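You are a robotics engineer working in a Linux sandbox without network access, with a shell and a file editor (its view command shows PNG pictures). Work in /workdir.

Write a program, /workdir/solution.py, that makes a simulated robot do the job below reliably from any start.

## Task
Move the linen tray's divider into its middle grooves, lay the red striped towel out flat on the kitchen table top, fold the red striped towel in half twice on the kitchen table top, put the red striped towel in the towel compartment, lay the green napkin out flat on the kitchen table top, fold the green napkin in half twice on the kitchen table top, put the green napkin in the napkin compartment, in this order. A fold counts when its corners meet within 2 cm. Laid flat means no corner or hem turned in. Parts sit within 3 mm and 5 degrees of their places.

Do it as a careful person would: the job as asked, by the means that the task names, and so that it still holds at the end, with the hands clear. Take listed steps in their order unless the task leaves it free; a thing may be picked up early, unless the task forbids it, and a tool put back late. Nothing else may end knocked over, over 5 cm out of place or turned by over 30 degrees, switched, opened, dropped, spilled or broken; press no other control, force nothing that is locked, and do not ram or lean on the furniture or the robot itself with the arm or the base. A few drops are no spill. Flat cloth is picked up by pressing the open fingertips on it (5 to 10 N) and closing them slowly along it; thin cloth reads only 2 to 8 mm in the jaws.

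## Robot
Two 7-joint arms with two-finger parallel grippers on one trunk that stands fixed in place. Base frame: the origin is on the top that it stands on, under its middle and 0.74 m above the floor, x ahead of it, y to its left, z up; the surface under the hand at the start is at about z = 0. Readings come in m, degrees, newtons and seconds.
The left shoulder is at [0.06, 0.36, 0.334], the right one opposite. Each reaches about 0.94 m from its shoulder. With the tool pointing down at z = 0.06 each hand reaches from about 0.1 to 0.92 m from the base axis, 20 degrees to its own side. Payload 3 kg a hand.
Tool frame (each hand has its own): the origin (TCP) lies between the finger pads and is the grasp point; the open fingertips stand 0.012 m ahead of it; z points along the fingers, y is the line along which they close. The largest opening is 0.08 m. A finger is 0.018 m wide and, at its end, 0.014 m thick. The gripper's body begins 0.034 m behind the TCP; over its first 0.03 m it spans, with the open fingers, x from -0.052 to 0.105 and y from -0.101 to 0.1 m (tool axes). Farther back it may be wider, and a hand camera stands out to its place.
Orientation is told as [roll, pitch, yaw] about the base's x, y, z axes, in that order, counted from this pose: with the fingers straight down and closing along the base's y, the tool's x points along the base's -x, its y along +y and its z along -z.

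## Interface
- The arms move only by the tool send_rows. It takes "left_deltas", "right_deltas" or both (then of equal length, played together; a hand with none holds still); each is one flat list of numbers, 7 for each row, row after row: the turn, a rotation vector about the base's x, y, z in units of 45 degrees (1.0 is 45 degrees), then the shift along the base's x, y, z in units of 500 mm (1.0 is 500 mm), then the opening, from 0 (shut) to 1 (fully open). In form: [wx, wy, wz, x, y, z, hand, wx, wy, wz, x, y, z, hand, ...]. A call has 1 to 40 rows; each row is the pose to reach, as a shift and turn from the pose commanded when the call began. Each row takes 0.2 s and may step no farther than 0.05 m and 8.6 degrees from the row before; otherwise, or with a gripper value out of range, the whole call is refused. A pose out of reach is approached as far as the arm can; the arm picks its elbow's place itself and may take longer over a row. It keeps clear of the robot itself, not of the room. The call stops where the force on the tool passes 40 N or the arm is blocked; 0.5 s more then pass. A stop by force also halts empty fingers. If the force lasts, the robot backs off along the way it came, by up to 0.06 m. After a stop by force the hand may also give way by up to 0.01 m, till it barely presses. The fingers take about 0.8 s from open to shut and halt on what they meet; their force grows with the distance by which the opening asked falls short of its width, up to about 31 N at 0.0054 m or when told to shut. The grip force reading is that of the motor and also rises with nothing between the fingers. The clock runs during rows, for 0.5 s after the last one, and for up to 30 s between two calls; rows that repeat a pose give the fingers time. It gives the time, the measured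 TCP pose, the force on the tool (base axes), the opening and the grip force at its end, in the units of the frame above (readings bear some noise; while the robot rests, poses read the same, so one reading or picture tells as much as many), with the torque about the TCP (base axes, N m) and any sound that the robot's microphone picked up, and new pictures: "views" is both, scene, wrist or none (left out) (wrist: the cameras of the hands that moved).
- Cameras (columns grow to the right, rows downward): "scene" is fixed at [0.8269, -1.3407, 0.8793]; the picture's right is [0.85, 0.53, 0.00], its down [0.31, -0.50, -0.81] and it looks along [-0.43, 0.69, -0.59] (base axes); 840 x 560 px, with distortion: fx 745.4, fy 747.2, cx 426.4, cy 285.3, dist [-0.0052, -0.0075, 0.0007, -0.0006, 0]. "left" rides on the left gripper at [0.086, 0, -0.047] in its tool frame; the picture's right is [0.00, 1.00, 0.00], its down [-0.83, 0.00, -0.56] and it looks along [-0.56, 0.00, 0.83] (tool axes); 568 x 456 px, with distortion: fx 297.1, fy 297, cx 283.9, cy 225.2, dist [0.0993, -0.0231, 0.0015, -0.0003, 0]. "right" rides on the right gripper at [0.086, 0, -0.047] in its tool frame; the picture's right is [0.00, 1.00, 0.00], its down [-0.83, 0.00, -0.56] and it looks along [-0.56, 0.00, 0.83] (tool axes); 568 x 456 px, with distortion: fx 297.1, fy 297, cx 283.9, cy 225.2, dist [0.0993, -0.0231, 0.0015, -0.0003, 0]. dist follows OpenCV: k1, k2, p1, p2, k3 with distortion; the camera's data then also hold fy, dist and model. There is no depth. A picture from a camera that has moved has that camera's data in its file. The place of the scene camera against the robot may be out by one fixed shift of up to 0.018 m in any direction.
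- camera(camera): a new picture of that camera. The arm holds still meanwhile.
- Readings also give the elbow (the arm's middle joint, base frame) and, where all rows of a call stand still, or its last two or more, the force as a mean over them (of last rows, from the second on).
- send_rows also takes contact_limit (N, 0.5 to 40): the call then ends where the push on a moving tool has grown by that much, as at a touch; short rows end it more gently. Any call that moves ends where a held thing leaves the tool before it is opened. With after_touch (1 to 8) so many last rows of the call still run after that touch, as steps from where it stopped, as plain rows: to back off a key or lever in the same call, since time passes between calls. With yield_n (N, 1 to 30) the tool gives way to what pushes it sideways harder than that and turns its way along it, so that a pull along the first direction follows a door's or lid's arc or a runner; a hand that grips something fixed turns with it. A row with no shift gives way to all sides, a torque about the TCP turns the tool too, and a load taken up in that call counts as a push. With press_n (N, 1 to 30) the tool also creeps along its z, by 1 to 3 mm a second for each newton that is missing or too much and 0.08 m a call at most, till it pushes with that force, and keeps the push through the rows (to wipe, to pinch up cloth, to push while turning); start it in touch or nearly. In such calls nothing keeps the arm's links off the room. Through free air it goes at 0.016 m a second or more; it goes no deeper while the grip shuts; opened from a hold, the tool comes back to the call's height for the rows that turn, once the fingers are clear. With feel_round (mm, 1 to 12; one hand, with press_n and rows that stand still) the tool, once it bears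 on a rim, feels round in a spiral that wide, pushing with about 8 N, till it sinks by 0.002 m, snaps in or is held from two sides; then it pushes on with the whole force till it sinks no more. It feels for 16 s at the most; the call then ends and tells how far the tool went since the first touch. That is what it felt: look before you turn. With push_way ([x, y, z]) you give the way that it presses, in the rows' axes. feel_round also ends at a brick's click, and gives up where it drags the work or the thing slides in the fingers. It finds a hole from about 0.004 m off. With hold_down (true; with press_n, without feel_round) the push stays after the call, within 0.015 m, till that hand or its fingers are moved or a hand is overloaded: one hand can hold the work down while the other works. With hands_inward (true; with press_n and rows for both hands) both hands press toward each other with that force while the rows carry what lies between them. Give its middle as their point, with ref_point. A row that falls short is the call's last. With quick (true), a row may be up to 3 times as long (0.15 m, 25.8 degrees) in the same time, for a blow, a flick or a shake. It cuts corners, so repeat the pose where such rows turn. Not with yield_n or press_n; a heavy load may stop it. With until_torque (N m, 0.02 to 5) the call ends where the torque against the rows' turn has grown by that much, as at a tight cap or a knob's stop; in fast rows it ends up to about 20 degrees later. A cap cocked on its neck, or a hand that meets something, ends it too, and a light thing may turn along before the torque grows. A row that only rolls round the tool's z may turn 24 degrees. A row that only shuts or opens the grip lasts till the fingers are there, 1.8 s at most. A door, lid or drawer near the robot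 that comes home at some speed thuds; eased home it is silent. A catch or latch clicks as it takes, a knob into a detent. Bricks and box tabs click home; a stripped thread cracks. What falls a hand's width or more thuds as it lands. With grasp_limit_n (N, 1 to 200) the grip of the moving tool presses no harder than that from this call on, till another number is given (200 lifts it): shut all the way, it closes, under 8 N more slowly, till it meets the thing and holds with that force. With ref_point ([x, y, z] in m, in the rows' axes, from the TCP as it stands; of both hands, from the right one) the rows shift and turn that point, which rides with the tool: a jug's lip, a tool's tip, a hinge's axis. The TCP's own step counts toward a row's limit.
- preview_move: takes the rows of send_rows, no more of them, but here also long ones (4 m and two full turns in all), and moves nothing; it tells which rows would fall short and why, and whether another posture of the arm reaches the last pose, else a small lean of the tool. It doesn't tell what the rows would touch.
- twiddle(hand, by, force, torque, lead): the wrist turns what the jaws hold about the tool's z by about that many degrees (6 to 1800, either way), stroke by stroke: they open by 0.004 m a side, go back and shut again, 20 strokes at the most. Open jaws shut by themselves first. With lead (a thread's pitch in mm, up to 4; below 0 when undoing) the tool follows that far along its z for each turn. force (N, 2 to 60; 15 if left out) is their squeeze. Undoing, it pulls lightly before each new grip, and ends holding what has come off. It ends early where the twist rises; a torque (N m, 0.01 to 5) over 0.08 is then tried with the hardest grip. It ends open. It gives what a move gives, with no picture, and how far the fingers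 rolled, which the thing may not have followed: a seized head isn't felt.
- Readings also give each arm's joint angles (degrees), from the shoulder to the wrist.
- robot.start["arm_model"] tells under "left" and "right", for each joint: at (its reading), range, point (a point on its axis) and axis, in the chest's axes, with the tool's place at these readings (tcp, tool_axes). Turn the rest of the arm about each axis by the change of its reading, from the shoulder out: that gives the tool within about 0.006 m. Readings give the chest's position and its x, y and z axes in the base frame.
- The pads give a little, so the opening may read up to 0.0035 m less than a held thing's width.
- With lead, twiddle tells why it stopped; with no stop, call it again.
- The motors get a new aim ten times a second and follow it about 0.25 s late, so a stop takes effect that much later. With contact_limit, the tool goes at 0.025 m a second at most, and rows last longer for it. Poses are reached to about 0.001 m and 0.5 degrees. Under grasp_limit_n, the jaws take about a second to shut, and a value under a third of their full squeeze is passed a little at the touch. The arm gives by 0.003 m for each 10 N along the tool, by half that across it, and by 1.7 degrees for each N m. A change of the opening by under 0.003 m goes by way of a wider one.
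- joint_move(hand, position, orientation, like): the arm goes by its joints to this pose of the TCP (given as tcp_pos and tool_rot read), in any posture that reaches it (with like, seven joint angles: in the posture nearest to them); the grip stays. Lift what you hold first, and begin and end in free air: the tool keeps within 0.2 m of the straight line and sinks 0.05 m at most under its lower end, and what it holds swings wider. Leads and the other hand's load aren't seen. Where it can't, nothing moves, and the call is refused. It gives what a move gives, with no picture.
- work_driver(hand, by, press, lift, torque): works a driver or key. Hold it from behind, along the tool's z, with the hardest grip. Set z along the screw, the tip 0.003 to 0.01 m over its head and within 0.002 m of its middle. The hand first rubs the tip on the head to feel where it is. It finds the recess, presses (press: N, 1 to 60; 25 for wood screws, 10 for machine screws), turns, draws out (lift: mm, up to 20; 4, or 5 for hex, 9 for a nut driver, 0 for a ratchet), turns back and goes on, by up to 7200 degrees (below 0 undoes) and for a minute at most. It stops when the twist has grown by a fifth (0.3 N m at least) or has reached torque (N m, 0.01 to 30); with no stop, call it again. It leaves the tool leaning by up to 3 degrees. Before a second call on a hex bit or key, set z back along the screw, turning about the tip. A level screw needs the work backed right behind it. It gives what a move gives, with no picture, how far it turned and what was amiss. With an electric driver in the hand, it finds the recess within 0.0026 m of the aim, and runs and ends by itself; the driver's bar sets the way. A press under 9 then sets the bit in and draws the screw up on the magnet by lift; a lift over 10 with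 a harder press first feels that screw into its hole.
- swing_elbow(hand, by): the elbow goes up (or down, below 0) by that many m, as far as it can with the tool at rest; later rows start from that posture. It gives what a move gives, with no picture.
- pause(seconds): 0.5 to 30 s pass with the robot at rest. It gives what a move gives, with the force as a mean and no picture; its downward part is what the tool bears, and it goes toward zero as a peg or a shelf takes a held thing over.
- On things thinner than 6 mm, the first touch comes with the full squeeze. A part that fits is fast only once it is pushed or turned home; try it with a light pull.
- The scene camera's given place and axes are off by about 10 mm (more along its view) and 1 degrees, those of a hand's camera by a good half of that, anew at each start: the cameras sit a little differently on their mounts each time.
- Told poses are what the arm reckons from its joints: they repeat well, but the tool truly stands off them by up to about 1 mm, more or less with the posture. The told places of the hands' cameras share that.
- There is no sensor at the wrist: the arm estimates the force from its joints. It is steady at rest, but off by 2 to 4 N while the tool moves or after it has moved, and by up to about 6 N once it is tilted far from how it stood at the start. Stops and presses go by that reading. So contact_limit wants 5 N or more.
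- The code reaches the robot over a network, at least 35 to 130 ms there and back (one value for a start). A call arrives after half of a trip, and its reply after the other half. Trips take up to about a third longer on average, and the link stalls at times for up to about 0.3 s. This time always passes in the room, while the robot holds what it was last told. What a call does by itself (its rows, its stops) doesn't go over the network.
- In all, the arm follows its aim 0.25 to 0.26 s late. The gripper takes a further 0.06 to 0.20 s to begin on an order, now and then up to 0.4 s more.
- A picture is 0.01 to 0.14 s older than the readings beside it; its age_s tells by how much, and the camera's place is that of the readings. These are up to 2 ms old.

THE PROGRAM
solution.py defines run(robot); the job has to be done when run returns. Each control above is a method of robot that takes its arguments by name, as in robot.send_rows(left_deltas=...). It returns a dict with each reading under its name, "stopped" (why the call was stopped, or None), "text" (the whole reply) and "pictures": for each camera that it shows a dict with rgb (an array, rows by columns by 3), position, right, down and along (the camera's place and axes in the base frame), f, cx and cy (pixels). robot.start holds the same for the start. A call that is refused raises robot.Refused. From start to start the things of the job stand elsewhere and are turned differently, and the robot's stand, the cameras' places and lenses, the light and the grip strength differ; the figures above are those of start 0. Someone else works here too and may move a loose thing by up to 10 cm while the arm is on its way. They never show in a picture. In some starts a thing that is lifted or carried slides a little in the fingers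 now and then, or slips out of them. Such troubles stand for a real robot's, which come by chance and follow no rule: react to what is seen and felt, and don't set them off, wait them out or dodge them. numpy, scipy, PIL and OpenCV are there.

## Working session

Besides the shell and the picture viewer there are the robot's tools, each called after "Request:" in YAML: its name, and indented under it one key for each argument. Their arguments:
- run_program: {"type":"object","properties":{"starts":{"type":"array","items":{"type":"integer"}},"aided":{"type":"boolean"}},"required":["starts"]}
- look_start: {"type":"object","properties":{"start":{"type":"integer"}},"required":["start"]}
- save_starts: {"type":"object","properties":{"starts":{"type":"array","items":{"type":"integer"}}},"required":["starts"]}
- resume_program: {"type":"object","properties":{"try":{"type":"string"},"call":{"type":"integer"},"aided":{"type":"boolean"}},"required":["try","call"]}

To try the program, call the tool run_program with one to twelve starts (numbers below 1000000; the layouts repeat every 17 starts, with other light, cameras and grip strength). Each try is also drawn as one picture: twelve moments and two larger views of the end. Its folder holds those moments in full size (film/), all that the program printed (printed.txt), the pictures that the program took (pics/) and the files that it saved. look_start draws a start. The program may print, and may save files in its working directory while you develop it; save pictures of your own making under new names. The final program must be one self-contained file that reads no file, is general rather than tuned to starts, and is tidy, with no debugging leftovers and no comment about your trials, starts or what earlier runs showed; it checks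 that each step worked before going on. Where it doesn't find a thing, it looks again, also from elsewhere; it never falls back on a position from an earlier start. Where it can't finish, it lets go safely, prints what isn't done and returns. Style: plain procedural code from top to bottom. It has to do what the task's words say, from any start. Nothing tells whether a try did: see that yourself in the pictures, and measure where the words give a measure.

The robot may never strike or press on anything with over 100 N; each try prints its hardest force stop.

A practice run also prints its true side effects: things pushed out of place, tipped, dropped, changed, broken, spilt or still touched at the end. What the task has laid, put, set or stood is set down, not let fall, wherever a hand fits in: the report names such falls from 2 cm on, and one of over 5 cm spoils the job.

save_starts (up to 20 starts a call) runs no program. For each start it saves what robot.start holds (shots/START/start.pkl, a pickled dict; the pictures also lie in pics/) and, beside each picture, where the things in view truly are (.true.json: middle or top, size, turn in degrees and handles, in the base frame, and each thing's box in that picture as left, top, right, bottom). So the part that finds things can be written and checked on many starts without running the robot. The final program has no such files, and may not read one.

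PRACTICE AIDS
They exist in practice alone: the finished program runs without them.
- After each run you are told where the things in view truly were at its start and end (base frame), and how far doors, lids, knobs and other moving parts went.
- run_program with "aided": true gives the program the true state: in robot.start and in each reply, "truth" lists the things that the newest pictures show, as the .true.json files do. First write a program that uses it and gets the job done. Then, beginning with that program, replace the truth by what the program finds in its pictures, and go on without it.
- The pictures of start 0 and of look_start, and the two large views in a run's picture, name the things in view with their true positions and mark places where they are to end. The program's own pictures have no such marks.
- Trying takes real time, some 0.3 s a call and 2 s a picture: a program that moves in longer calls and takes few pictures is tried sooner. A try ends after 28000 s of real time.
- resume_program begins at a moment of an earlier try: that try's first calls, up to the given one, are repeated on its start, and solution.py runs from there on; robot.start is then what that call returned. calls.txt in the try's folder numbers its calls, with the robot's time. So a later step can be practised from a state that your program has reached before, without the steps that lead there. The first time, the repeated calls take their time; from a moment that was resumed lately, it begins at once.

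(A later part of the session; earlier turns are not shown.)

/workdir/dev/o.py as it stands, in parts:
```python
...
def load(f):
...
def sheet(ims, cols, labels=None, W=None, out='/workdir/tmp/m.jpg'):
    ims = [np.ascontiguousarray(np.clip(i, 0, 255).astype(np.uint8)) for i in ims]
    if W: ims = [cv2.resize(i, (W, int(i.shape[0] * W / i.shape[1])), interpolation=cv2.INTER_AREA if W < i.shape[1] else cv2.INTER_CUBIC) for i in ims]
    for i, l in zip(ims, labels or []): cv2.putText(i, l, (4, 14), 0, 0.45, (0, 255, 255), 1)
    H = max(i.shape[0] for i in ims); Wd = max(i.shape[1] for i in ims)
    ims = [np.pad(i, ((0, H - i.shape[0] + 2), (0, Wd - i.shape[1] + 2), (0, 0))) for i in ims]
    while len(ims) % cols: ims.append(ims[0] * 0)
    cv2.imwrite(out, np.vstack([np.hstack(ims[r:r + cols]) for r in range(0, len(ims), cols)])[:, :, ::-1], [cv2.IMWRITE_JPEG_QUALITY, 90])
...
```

View /workdir/tmp/m.jpg

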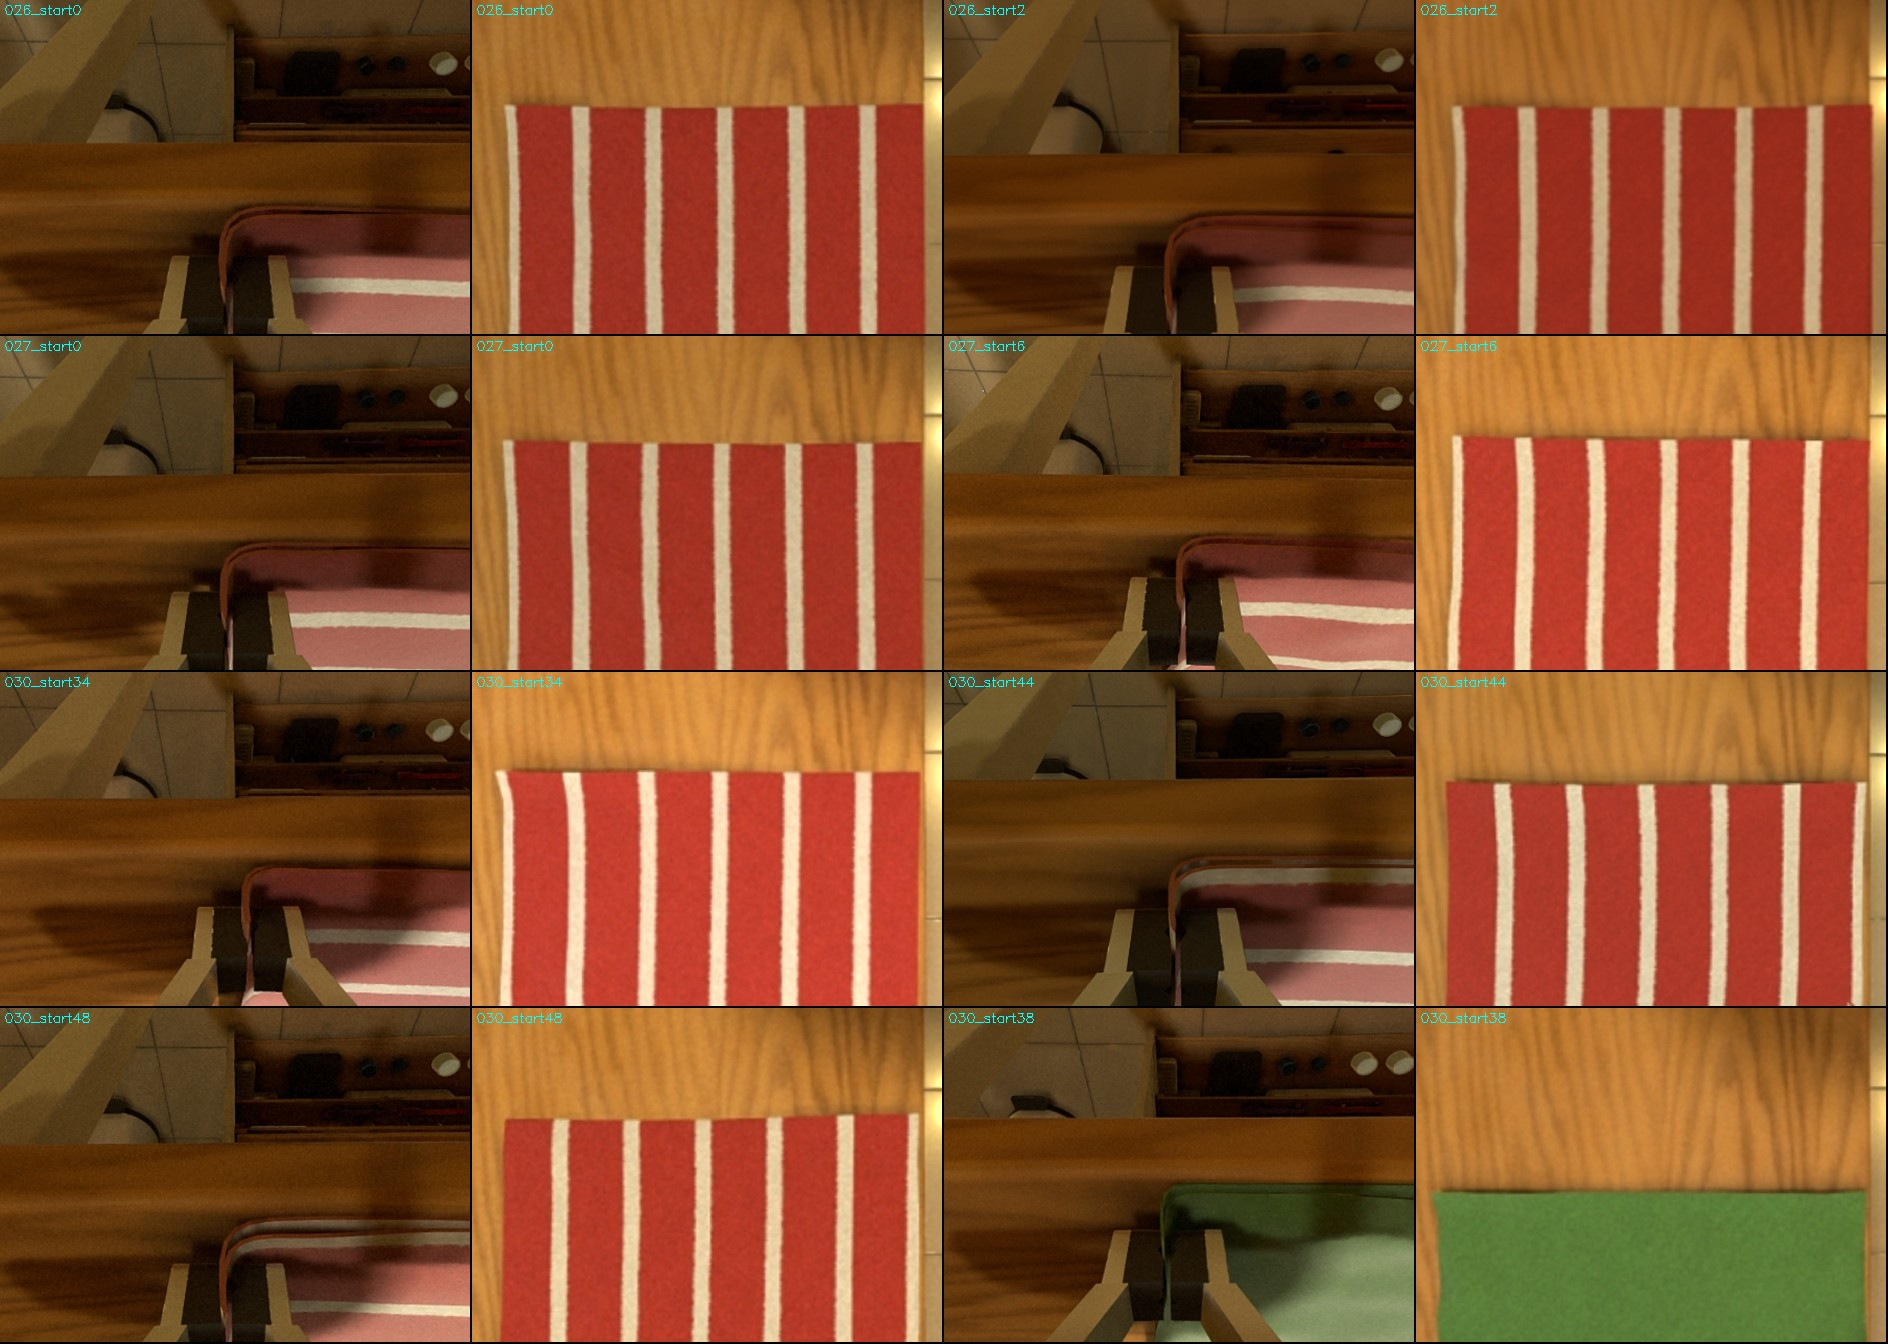

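```bash
cd /workdir/dev; cat > z11.py <<'EOF'
from o import *
ims=[];labs=[]
C='026_start11:ok 026_start5:ok 026_start9:SINGLE 027_start1:SINGLE 027_start10:ok 027_start13:ok 027_start15:ok 027_start3:ok 027_start7:ok 028_start19:ok 028_start20:SINGLE 028_start21:ok 028_start22:ok 028_start25:ok 028_start28:ok 028_start31:ok 028_start32:ok 028_start33:ok'
for c in C.split():
    run,res=c.split(':')
    for f in sorted(glob.glob(f'/workdir/runs/{run}/s*ridge.pkl')):
        d=load(f); im=d['pic']['rgb']
        if im[300:330,250:320,1].mean()>im[300:330,250:320,0].mean()*0.9: break
    n=int(f.split('/')[-1][1:4])
    g=(glob.glob(f'/workdir/runs/{run}/s{n-1:03d}_left_hover.pkl')+glob.glob(f'/workdir/runs/{run}/s{n-2:03d}_left_hover.pkl'))[0]
    ims.append(np.vstack([load(g)['pic']['rgb'][105:215,60:510]*1.5,im[230:456,60:510]*1.7])); labs.append(c)
sheet(ims,6,labs,315)
EOF
python3 z11.py
```

```text
(no output)
```

View /workdir/tmp/m.jpg

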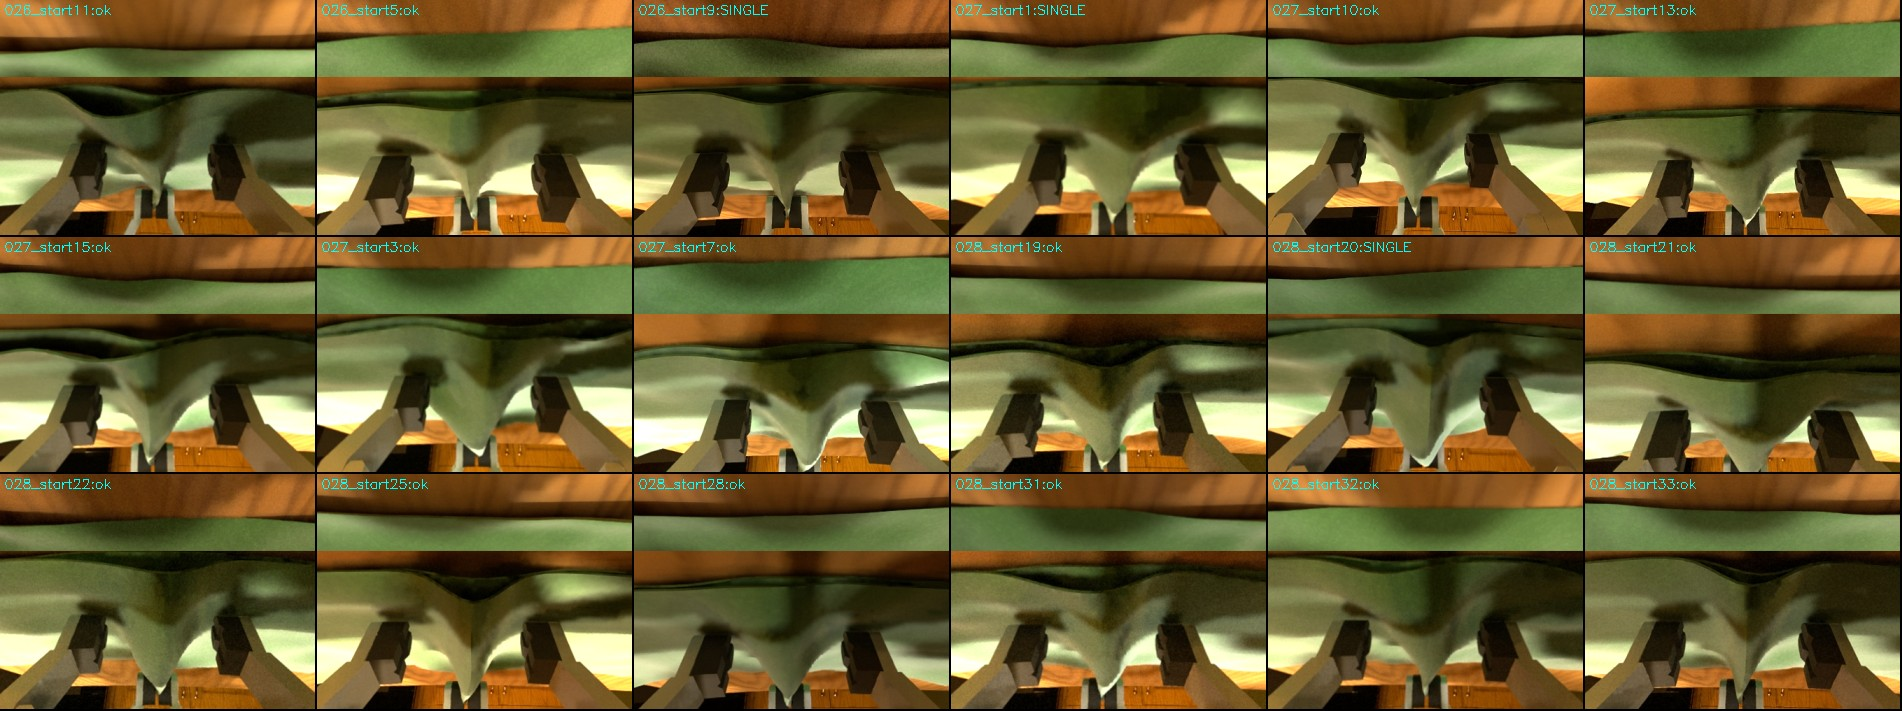

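```bash
cd /workdir && wc -l src/*.py && cat src/a_motion.py src/b_vision.py
```

```text
  270 src/a_motion.py
  282 src/b_vision.py
  136 src/c_room.py
  353 src/d_hands.py
  439 src/e_spread.py
  351 src/f_fold.py
   52 src/z_dev.py
 1883 total
"""Set the linen tray's divider, then lay out, fold twice and put away the towel and the napkin.

Lengths are in metres and angles in degrees, in the robot's base frame.
"""
from itertools import permutations

import cv2
import numpy as np
from scipy.optimize import least_squares
from scipy.spatial.transform import Rotation

HANDS = ('left', 'right')
OTHER = {'left': 'right', 'right': 'left'}
SIDE = {'left': 1, 'right': -1}
SHOULDER = {'left': np.array([0.06, 0.36]), 'right': np.array([0.06, -0.36])}
SHOULDER_Z = 0.334
FINGERS_DOWN = np.diag([-1.0, 1.0, -1.0])
CAMERA_IN_TOOL = np.array([0.086, 0.0, -0.047])
CAMERA_SLANT = 34
BODY = np.array([(x, y, -0.034) for x in (-0.052, 0, 0.052) for y in np.linspace(-0.101, 0.101, 9)]
                + [(x, y, -0.034) for x in (0.08, 0.105) for y in (-0.035, 0, 0.035)])
WIDE = 0.08
UP = np.array([0.0, 0.0, 1.0])

S = {}  # the robot, its latest readings and what has been measured in the room


class Trouble(Exception):
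    """A step did not work."""


MISHAPS = (Trouble, ValueError, LookupError, TypeError, cv2.error)  # the latter come of a picture that shows too little


# ---------------------------------------------------------------- geometry

def unit(v):
    return np.asarray(v, float) / max(np.linalg.norm(v), 1e-9)


def gap(a, b):
    return float(np.linalg.norm(np.asarray(a, float) - b))


def heading(v):
    return float(np.degrees(np.arctan2(v[1], v[0])))


def toward(degrees):
    return np.array([np.cos(np.radians(degrees)), np.sin(np.radians(degrees))])


def across(v):
    return np.array([-v[1], v[0]])


def wrap(angle, period=360):
    return (angle + period / 2) % period - period / 2


def at(xy, z):
    return np.array([xy[0], xy[1], z], float)


def leaning(direction, degrees):
    """The lean that swings the fingers from straight down toward a direction."""
    return -across(toward(direction)) * np.radians(degrees)


def tool_axes(yaw, lean):
    turn = Rotation.from_rotvec([lean[0], lean[1], 0]) * Rotation.from_euler('z', yaw, degrees=True)
    return turn.as_matrix() @ FINGERS_DOWN


def bearing(hand, p):
    return heading(np.asarray(p[:2]) - SHOULDER[hand])


def radius(hand, p):
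    return gap(p[:2], SHOULDER[hand])


def reaches(hand, p, lean):
    """Whether the wrist is neither too far from the shoulder nor too near."""
    fingers = tool_axes(0, lean)[:, 2]
    wrist = p - 0.21 * fingers
    s = fingers[:2] @ toward(bearing(hand, wrist))
    out, up = radius(hand, wrist) - 0.088 * np.sqrt(1 - s * s), wrist[2] - 0.088 * s - SHOULDER_Z
    return np.hypot(out, up) <= 0.685 and out >= np.interp(p[2], [0.02, 0.15, 0.3], [0.198, 0.255, 0.28])


def headroom(p, yaw, lean):
    """How far the gripper's body stays over the table, the tray's rim and the divider."""
    body = p + BODY @ tool_axes(yaw, lean).T
    along = (body[:, :2] - S['tray']['middle']) @ S['tray']['along']
    under = np.where(over_tray(body, 0.006), np.where(np.abs(along) < 0.055, DIVIDER_TOP, TRAY_RIM), 0)
    return float(np.min(body[:, 2] - under))


def least_lean(hand, p, yaw):
    """The least lean with which the arm reaches a place and the gripper's body clears the tray."""
    leans = (leaning(bearing(hand, p), degrees) for degrees in sorted(range(-44, 86, 2), key=abs))
    lean = next((lean for lean in leans if reaches(hand, p, lean)), np.zeros(2))
    if p[2] > 0.08:
        return lean
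    leans = (lean + leaning(-90 if p[1] > S['tray']['middle'][1] else 90, degrees) for degrees in range(0, 33, 2))
    return max(leans, key=lambda lean: min(headroom(p, yaw, lean), 0.005))


def easy_yaw(hand, p, yaw, period=360):
    """The equivalent yaw nearest to the middle of the wrist's range."""
    middle = bearing(hand, p) - 45 * SIDE[hand]
    return middle + wrap(yaw - middle, period)


# ---------------------------------------------------------------- motion

def call(control, **arguments):
    try:
        reply = getattr(S['robot'], control)(**arguments)
    except S['robot'].Refused as refusal:
        raise Trouble(f'{control} was refused: {refusal}')
    S['now'].update({k: v for k, v in reply.items() if k != 'pictures'})
    dev_call(reply)
    return reply


def tcp(hand):
    return np.array(S['now'][hand + '_tcp_pos'], float)


def axes(hand):
    return Rotation.from_euler('xyz', S['now'][hand + '_tool_rot'], degrees=True).as_matrix() @ FINGERS_DOWN


def jaws(hand):
    return S['now'][hand + '_gripper_width']


def squeeze(hand):
    return S['now'][hand + '_grasp_force']


def holding(hand):
    return S['aim'][hand][2] == 0 and jaws(hand) > 0.0004


def read_aim(hand, near_yaw, opening):
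    """Take the measured orientation as the commanded one."""
    lean = Rotation.align_vectors([axes(hand)[:, 2]], [-UP])[0]
    yaw = heading((lean.inv().as_matrix() @ axes(hand) @ FINGERS_DOWN)[:, 0])
    S['aim'][hand] = (near_yaw + wrap(yaw - near_yaw), lean.as_rotvec()[:2], opening)


def way(p=None, yaw=None, opening=None, lean=None):
    """A waypoint. What is left out stays as it is; with a new place, the lean is that needed to reach it."""
    return p, yaw, lean, opening


def viewpoint(camera, yaw, slant):
    """The waypoint that puts a hand's camera at a place, looking so far up from straight down."""
    lean = leaning(yaw, slant - CAMERA_SLANT)
    return way(np.array(camera, float) - tool_axes(yaw, lean) @ CAMERA_IN_TOOL, yaw, WIDE, lean)


def here(hand, opening=None):
    yaw, lean, aimed = S['aim'][hand]
    return tcp(hand), yaw, lean, aimed if opening is None else opening


def between(a, b, share):
    return tuple(x + share * (y - x) for x, y in zip(a, b))


def turn_between(a, b):
    return np.degrees(Rotation.from_matrix(tool_axes(*a[1:3]) @ tool_axes(*b[1:3]).T).magnitude())


def plan(ways, step, ease):
    """Rows through the waypoints of one hand or both. With ease, they start and end gently over so many rows."""
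    nodes = {}
    for hand, points in ways.items():
        nodes[hand] = [here(hand)]
        for p, yaw, lean, opening in points:
            if p is not None:
                p = np.array(p, float)
                lean = least_lean(hand, p, nodes[hand][-1][1] if yaw is None else yaw) if lean is None else np.array(lean, float)
            nodes[hand].append(tuple(old if new is None else new for old, new in zip(nodes[hand][-1], (p, yaw, lean, opening))))
    legs = []
    for k in range(len(points)):
        rows = 1e-3
        for path in nodes.values():
            parts = [between(path[k], path[k + 1], share) for share in np.linspace(0, 1, 7)]
            turn = 6 * max(turn_between(a, b) for a, b in zip(parts, parts[1:]))
            rows = max(rows, gap(path[k][0], path[k + 1][0]) / step, turn / 8.0)
        legs.append(rows if ease else np.ceil(rows))
    ends = np.r_[0, np.cumsum(legs)]
    count = int(np.ceil(ends[-1] + ease))
    pace = np.minimum(np.minimum(np.arange(count), np.arange(count)[::-1]) + 0.5, max(ease, 0.5))
    places = np.interp(np.cumsum(pace) / pace.sum() * ends[-1], ends, np.arange(len(ends)))
    leg = np.minimum(places.astype(int), len(legs) - 1)
    return {hand: [between(path[k], path[k + 1], s - k) for k, s in zip(leg, places)] for hand, path in nodes.items()}


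def deltas(hand, rows):
    flat = []
    for p, yaw, lean, opening in rows:
        turn = Rotation.from_matrix(tool_axes(yaw, lean) @ axes(hand).T).as_rotvec(degrees=True)
        flat += [*(turn / 45), *((p - tcp(hand)) / 0.5), np.clip(opening / WIDE, 0, 1)]
    return [float(x) for x in flat]


def play(rows, **options):
    """Send rows; returns why they ended early, or None."""
    for first in range(0, len(next(iter(rows.values()))), 40):
        part = {hand: rows[hand][first:first + 40] for hand in rows}
        reply = call('send_rows', **{hand + '_deltas': deltas(hand, part[hand]) for hand in part}, **options)
        why = reply['stopped'] or ('out of reach' if 'out of reach' in reply['text'] else None)
        for hand in part:
            S['aim'][hand] = part[hand][-1][1:]
            if why:
                row = min(part[hand], key=lambda r: gap(r[0], tcp(hand)) + 0.1 * np.linalg.norm(tool_axes(*r[1:3]) - axes(hand)))
                read_aim(hand, row[1], row[3])
        if why:
            log('   !!', why[:110], [l for l in reply['text'].split('\n') if 'out of reach' in l], *[st(h) for h in rows])
            return why
    return None


def raise_elbow(hand, beyond):
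    """Bring an elbow that has swung sideways by so many degrees back up, and a shoulder that has turned over back round."""
    q = S['now'][hand + '_joint angles']
    try:
        if abs(q[2]) > 90 and S['aim'][hand][2] > 0 and tcp(hand)[2] > 0.2:
            call('joint_move', hand=hand, position=tcp(hand).tolist(), orientation=list(S['now'][hand + '_tool_rot']),
                 like=[float(angle) for angle in (wrap(q[0] + q[2]), -q[1], 0, q[3], 0, q[5], q[6])])
            log('UNFLIP', q, st(hand))
        elif abs(q[2]) >= beyond:
            call('swing_elbow', hand=hand, by=0.3)
            log('elbow', q, st(hand))
    except Trouble as trouble:
        log('ELBOW refused', trouble, q)


def move(step=0.045, ease=0, **ways):
    """Take one hand or both through their waypoints, given as left=[...] and right=[...]."""
    rows = plan(ways, step, ease)
    why = play(rows)
    if why and 'in row 1 ' in why and 'left the tool' not in why:  # a push that was left over from the last call
        rows = plan(ways, step, ease)
        why = play(rows)
    if why == 'out of reach':
        for hand in rows:
            raise_elbow(hand, 10)
        done = min(range(len(rows[hand])), key=lambda k: sum(gap(rows[h][k][0], tcp(h)) + 0.002 * turn_between(rows[h][k], here(h)) for h in rows))
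        why = play(plan({h: rows[h][done:][::-3][::-1] for h in rows}, step, 0))
    if why and ('left the tool' in why or any(gap(rows[h][-1][0], tcp(h)) > 0.012 for h in rows)):
        raise Trouble(why)


def go(hand, *points, **options):
    move(**{hand: points}, **options)


def grip(hands, opening):
    return play({hand: [here(hand, opening)] for hand in hands})


def rest(seconds):
    call('pause', seconds=seconds)


# ---------------------------------------------------------------- cameras

MM = 0.001


def remount(pic, fix):
    """The picture with its camera's place corrected by a turn and a shift in the camera's own axes."""
    return {**pic, 'axes': Rotation.from_rotvec(fix[:3]).as_matrix() @ pic['axes'],
            'position': pic['position'] + fix[3:] @ pic['axes']}


def picture(hand, tag=''):
    raw = call('camera', camera=hand)['pictures'][hand]
    pic = {'rgb': np.ascontiguousarray(raw['rgb']), 'hand': hand, 'opening': jaws(hand), 'tool': (tcp(hand), axes(hand)),
           'position': np.array(raw['position'], float),
           'axes': np.array([raw['right'], raw['down'], raw['along']], float),
           'lens': np.array([[raw['f'], 0, raw['cx']], [0, raw.get('fy', raw['f']), raw['cy']], [0, 0, 1]], float),
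           'dist': np.array(raw.get('dist', np.zeros(5)), float)}
    pic = remount(pic, S['mount'][hand])
    dev_save(pic, tag)
    return pic


def pixels(pic, points):
    q = (np.asarray(points, float) - pic['position']) @ pic['axes'].T
    depth = np.maximum(q[..., 2], 1e-3)
    x, y = q[..., 0] / depth, q[..., 1] / depth
    k1, k2, p1, p2, k3 = pic['dist']
    r2 = x * x + y * y
    swell = 1 + r2 * (k1 + r2 * (k2 + r2 * k3))
    u = pic['lens'][0, 0] * (x * swell + 2 * p1 * x * y + p2 * (r2 + 2 * x * x)) + pic['lens'][0, 2]
    v = pic['lens'][1, 1] * (y * swell + p1 * (r2 + 2 * y * y) + 2 * p2 * x * y) + pic['lens'][1, 2]
    return np.where((r2 < 2.2)[..., None], np.stack([u, v], -1), -99.0)


def on_table(pic, uv):
    flat = cv2.undistortPoints(np.asarray(uv, float).reshape(-1, 1, 2), pic['lens'], pic['dist']).reshape(-1, 2)
    rays = np.c_[flat, np.ones(len(flat))] @ pic['axes']
    return (pic['position'] - rays * (pic['position'][2] / rays[:, 2:]))[:, :2]


def clear_of_fingers(pic):
    """The pixels that the hand's own fingers do not cover."""
    clear = np.ones(pic['rgb'].shape[:2], np.uint8)
    clear[:2] = clear[-2:] = clear[:, :2] = clear[:, -2:] = 0
    origin, turn = pic['tool']
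    for side in (-1, 1):
        finger = np.array([(x, side * (pic['opening'] / 2 + y), z) for x in (-0.01, 0.01)
                           for y, z in ((-0.002, 0.0125), (0.014, 0.0125), (-0.001, -0.016), (0.012, -0.033), (0.023, -0.02), (0.027, -0.027))])
        uv = pixels(pic, origin + finger @ turn.T)
        cv2.fillConvexPoly(clear, cv2.convexHull(uv[uv[:, 1] > 0].astype(np.int32)), 0)
    return clear


def redraw(pic, points):
    """The colours that the picture shows at a grid of points, and which of them it shows."""
    uv = pixels(pic, points).astype(np.float32)
    rgb = cv2.remap(pic['rgb'], uv, None, cv2.INTER_LINEAR).astype(np.float32)
    return rgb, cv2.remap(clear_of_fingers(pic), uv, None, cv2.INTER_NEAREST) > 0


def grid(box, z):
    """Points a millimetre apart in a level box (x from, x to, y from, y to): rows along x, columns along y."""
    x, y = np.meshgrid(np.arange(box[0], box[1], MM), np.arange(box[2], box[3], MM), indexing='ij')
    return np.stack([x, y, np.full_like(x, z)], -1)


def blur(image, sigma):
    return cv2.GaussianBlur(image.astype(np.float32), (0, 0), sigma)


def morph(mask, operation, size):
    disc = cv2.getStructuringElement(cv2.MORPH_ELLIPSE, (2 * size + 1, 2 * size + 1))
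    return cv2.morphologyEx(mask.astype(np.uint8), operation, disc) > 0


def colours(rgb, sigma=0.9):
    """Hue in degrees, saturation and brightness."""
    rgb = blur(rgb, sigma)
    r, g, b = rgb[..., 0], rgb[..., 1], rgb[..., 2]
    bright = np.maximum(np.maximum(r, g), b)
    hue = np.degrees(np.arctan2(np.sqrt(3) * (g - b), 2 * r - g - b))
    return hue, (bright - np.minimum(np.minimum(r, g), b)) / (bright + 1), bright


def wooden(pic, rgb):
    hue, saturation, bright = colours(rgb, 1.5)
    wood_hue, wood_saturation = S['wood'][pic['hand']]
    return (np.abs(hue - wood_hue + 1) < 5.5) & (saturation > wood_saturation - 0.17) & (bright > 25)


def learn_wood(pic, box):
    rgb, seen = redraw(pic, grid(box, 0))
    hue, saturation, _ = colours(rgb, 1.5)
    S['wood'][pic['hand']] = float(np.median(hue[seen])), float(np.median(saturation[seen]))


def grain(pic, box):
    rgb, seen = redraw(pic, grid(box, 0))
    light = np.log(rgb[..., 0] + rgb[..., 1] + 8)
    bare = morph(morph(wooden(pic, rgb), cv2.MORPH_CLOSE, 2) & seen, cv2.MORPH_ERODE, 5)
    return np.clip(blur(light, 1) - blur(light, 4), -0.06, 0.06), bare


def grain_matches(one, two, box, reach):
    """Where patches of the table's grain lie in two views, and how firmly each is fixed in each direction."""
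    (first, bare_first), (second, bare_second) = one, two
    half, rim = 24, 24 + reach
    matches = []
    for i in range(rim, first.shape[0] - rim, 20):
        for j in range(rim, first.shape[1] - rim, 20):
            patch = np.s_[i - half:i + half + 1, j - half:j + half + 1]
            if not (bare_first[patch].all() and bare_second[patch].all()):
                continue
            fit = cv2.matchTemplate(second[i - rim:i + rim + 1, j - rim:j + rim + 1], first[patch], cv2.TM_CCOEFF_NORMED)
            a, b = np.unravel_index(np.argmax(fit), fit.shape)
            if fit[a, b] < 0.6 or not (0 < a < 2 * reach and 0 < b < 2 * reach):
                continue
            n = fit[a - 1:a + 2, b - 1:b + 2]
            skew = (n[0, 0] + n[2, 2] - n[0, 2] - n[2, 0]) / 4
            peak = -np.array([[n[0, 1] + n[2, 1] - 2 * n[1, 1], skew], [skew, n[1, 0] + n[1, 2] - 2 * n[1, 1]]])
            firmness, directions = np.linalg.eigh(peak)
            if firmness[0] > 1e-3:
                shift = np.clip(np.linalg.solve(peak, [(n[2, 1] - n[0, 1]) / 2, (n[1, 2] - n[1, 0]) / 2]), -1, 1)
                p = np.array([box[0] + i * MM, box[2] + j * MM])
                matches.append((at(p, 0), at(p + (shift + [a - reach, b - reach]) * MM, 0),
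                                (directions * np.sqrt(firmness / firmness[1])).T))
    return matches


def mount_error(pics, box):
    """The correction of a hand camera's place that makes its views of the table's grain agree."""
    fix = np.zeros(6)
    for reach in (20, 5):
        fixed = [remount(pic, fix) for pic in pics]
        grains = [grain(pic, box) for pic in fixed]
        pairs = []
        for a in range(len(pics)):
            for b in range(a):
                matches = grain_matches(grains[a], grains[b], box, reach)
                if matches:
                    p, q, weight = map(np.array, zip(*matches))
                    pairs.append((pics[a], pixels(fixed[a], p), pics[b], pixels(fixed[b], q), weight))
        for scale in (4.0, 1.0, 0.4):
            fix = least_squares(disagreement, fix, args=(pairs,), loss='cauchy', f_scale=scale, x_scale=0.005).x
    log('mount', np.degrees(fix[:3]), fix[3:], [len(p[1]) for p in pairs], np.median(np.abs(disagreement(fix, pairs))))
    return fix


def disagreement(fix, pairs):
    gaps = [np.einsum('nij,nj->ni', weight, on_table(remount(one, fix), u) - on_table(remount(two, fix), v)).ravel()
            for one, u, two, v, weight in pairs]
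    return np.concatenate(gaps + [0.04 * fix]) / MM


# ---------------------------------------------------------------- seeing cloth

def dyed(pic, cloth, hue, saturation, bright):
    """Where the cloth's own colour shows."""
    wood_hue = S['wood'][pic['hand']][0]
    vivid = saturation * bright > 5
    if cloth == 'towel':
        return vivid & (hue < wood_hue - 12) & (hue > -35) & (saturation > 0.2)
    return vivid & (hue > wood_hue + 24) & (hue < 165) & (saturation > 0.12)


def over_table(p, margin=0.0):
    table = S['table']
    return (p[..., 0] < table['front'] - margin) & (p[..., 1] < table['left'] - margin) & (p[..., 1] > table['right'] + margin)


def see_cloth(pic, cloth, box, z=0.002):
    """The outline of the cloth as it lies in the box, or None."""
    points = grid(box, z)
    rgb, seen = redraw(pic, points)
    hue, saturation, bright = colours(rgb)
    colour = morph(seen & over_table(points, -0.08) & dyed(pic, cloth, hue, saturation, bright), cv2.MORPH_OPEN, 1)
    mask = colour
    if cloth == 'towel':
        stripes = seen & over_table(points, 0.003) & ~over_tray(points, 0.004) & morph(colour, cv2.MORPH_DILATE, 15)
        stripes &= (saturation < S['wood'][pic['hand']][1] - 0.2) & (bright > 45)
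        mask = colour | morph(stripes, cv2.MORPH_OPEN, 1)
    mask = morph(mask, cv2.MORPH_CLOSE, 10 if over_tray(points[colour]).sum() > colour.sum() / 2 else 4)
    contours = cv2.findContours(mask.astype(np.uint8), cv2.RETR_EXTERNAL, cv2.CHAIN_APPROX_NONE)[0]
    contour = max(contours, key=cv2.contourArea, default=None)
    if contour is None or cv2.contourArea(contour) < 400:
        return None
    mask = cv2.drawContours(np.zeros(mask.shape, np.uint8), [contour], -1, 1, -1) > 0
    cells = contour[:, 0, ::-1]
    unseen = morph(np.pad(~seen, 1, constant_values=True), cv2.MORPH_DILATE, 5)[1:-1, 1:-1]
    shape = {'box': box, 'mask': mask, 'area': mask.sum() * MM * MM, 'middle': points[mask].mean(0)[:2],
             'cut': unseen[cells[:, 0], cells[:, 1]].any(), 'unseen': unseen, 'outline': evenly(cells * MM + [box[0], box[2]])}
    shape['corners'] = corners_of(shape)
    shape['stripes'] = stripe_directions(mask, colour) if cloth == 'towel' else None
    return shape


def evenly(loop):
    """A closed line, counterclockwise, with its points a millimetre apart."""
    if np.sum(loop[:, 0] * np.roll(loop[:, 1], -1) - loop[:, 1] * np.roll(loop[:, 0], -1)) < 0:
        loop = loop[::-1]
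    loop = (np.roll(loop, 1, 0) + loop + np.roll(loop, -1, 0)) / 3
    loop = np.r_[loop, loop[:1]]
    run = np.r_[0, np.cumsum(np.linalg.norm(np.diff(loop, axis=0), axis=1))]
    marks = np.arange(0, run[-1], MM)
    return np.c_[np.interp(marks, run, loop[:, 0]), np.interp(marks, run, loop[:, 1])]


def lookup(shape, layer, p):
    cell = np.round((np.asarray(p) - [shape['box'][0], shape['box'][2]]) / MM).astype(int)
    return layer[np.clip(cell[..., 0], 0, layer.shape[0] - 1), np.clip(cell[..., 1], 0, layer.shape[1] - 1)]


def line_through(points):
    """A point of the best line, its direction from the first point to the last, and the points' scatter about it."""
    middle = points.mean(0)
    direction = np.linalg.svd(points - middle, full_matrices=False)[2][0]
    direction *= np.sign(direction @ (points[-1] - points[0])) or 1
    return middle, direction, float(np.std((points - middle) @ across(direction)))


def crossing(p, d, q, e):
    sine = across(e) @ d
    return p + d * (across(e) @ (q - p)) / sine if abs(sine) > 0.05 else (p + q) / 2


def corners_of(shape):
    """The outline's jutting corners: place, the directions of both edges, angle, and how far from clean each is."""
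    line = shape['outline']
    count = len(line)
    back, ahead = np.roll(line, 22, 0) - line, np.roll(line, -22, 0) - line
    angle = np.degrees(np.arctan2(back[:, 1], back[:, 0]) - np.arctan2(ahead[:, 1], ahead[:, 0])) % 360
    corners = []
    for k in np.flatnonzero(angle < 135):
        if np.argmin(angle[np.arange(k - 15, k + 16) % count]) != 15 or lookup(shape, shape['unseen'], line[k]):
            continue
        p, d, rough_back = line_through(line[(k - np.arange(7, 40)) % count])
        q, e, rough_ahead = line_through(line[(k + np.arange(7, 40)) % count])
        point = crossing(p, d, q, e)
        blunt = np.linalg.norm(line - point, axis=1).min()
        opening = (heading(d) - heading(e)) % 360
        corners.append({'at': point if blunt < 0.008 else line[k], 'index': k, 'back': d, 'ahead': e, 'angle': opening,
                        'flaw': abs(opening - 90) / 25 + blunt / 0.012 + (rough_back + rough_ahead) / 0.004})
    return corners


def rectangle_of(shape):
    """The four corners of the outline's rectangle (near right, far right, far left, near left) and how well it fits."""
    line = shape['outline']
    quad = cv2.boxPoints(cv2.minAreaRect((line / MM).astype(np.float32))).astype(float) * MM
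    quad = quad[np.argsort([wrap(heading(p - quad.mean(0))) for p in quad])]
    sides = []
    for a, b in zip(quad, np.roll(quad, -1, 0)):
        along, inward = (line - a) @ unit(b - a), (line - a) @ across(unit(b - a))
        near = line[(inward < 0.03) & (along > 0.15 * gap(a, b)) & (along < 0.85 * gap(a, b))]
        sides.append(line_through(near)[:2] if len(near) > 10 else (a, unit(b - a)))
    quad = np.array([crossing(*sides[k - 1], *sides[k]) for k in range(4)])
    missing = [np.linalg.norm(line - p, axis=1).min() for p in quad]
    inside = [cv2.pointPolygonTest((quad / MM).astype(np.float32), tuple(p / MM), True) * MM for p in line[::4]]
    return {'quad': quad, 'missing': np.array(missing), 'stray': float(np.abs(inside).max()),
            'depth': (gap(quad[0], quad[1]) + gap(quad[2], quad[3])) / 2,
            'length': (gap(quad[1], quad[2]) + gap(quad[3], quad[0])) / 2}


def stripe_directions(mask, colour):
    """The direction in which the towel's stripes run at each place."""
    inner = morph(mask, cv2.MORPH_ERODE, 6)
    dx, dy = np.gradient(blur(colour, 2.0))
    return np.degrees(np.arctan2(blur(2 * dx * dy * inner, 12), blur((dx * dx - dy * dy) * inner, 12))) / 2 + 90


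def hanging_end(pic, cloth, top):
    """The height of the lowest point of a cloth that hangs from top, or None."""
    sideways = at(across(unit(top[:2] - pic['position'][:2])), 0)
    z, offset = np.meshgrid(np.arange(top[2] - 0.08, 0, -MM), np.arange(-0.17, 0.17, MM), indexing='ij')
    rgb, seen = redraw(pic, at(top, 0) + offset[..., None] * sideways + z[..., None] * UP)
    mask = morph(seen & dyed(pic, cloth, *colours(rgb, 1.2)), cv2.MORPH_OPEN, 1)
    count, labels = cv2.connectedComponents(morph(mask, cv2.MORPH_DILATE, 10 if cloth == 'towel' else 4).astype(np.uint8))
    sizes = np.bincount(labels[mask], minlength=count)
    return float(z[mask & (labels == np.argmax(sizes))].min()) if sizes.max() > 1200 else None
```

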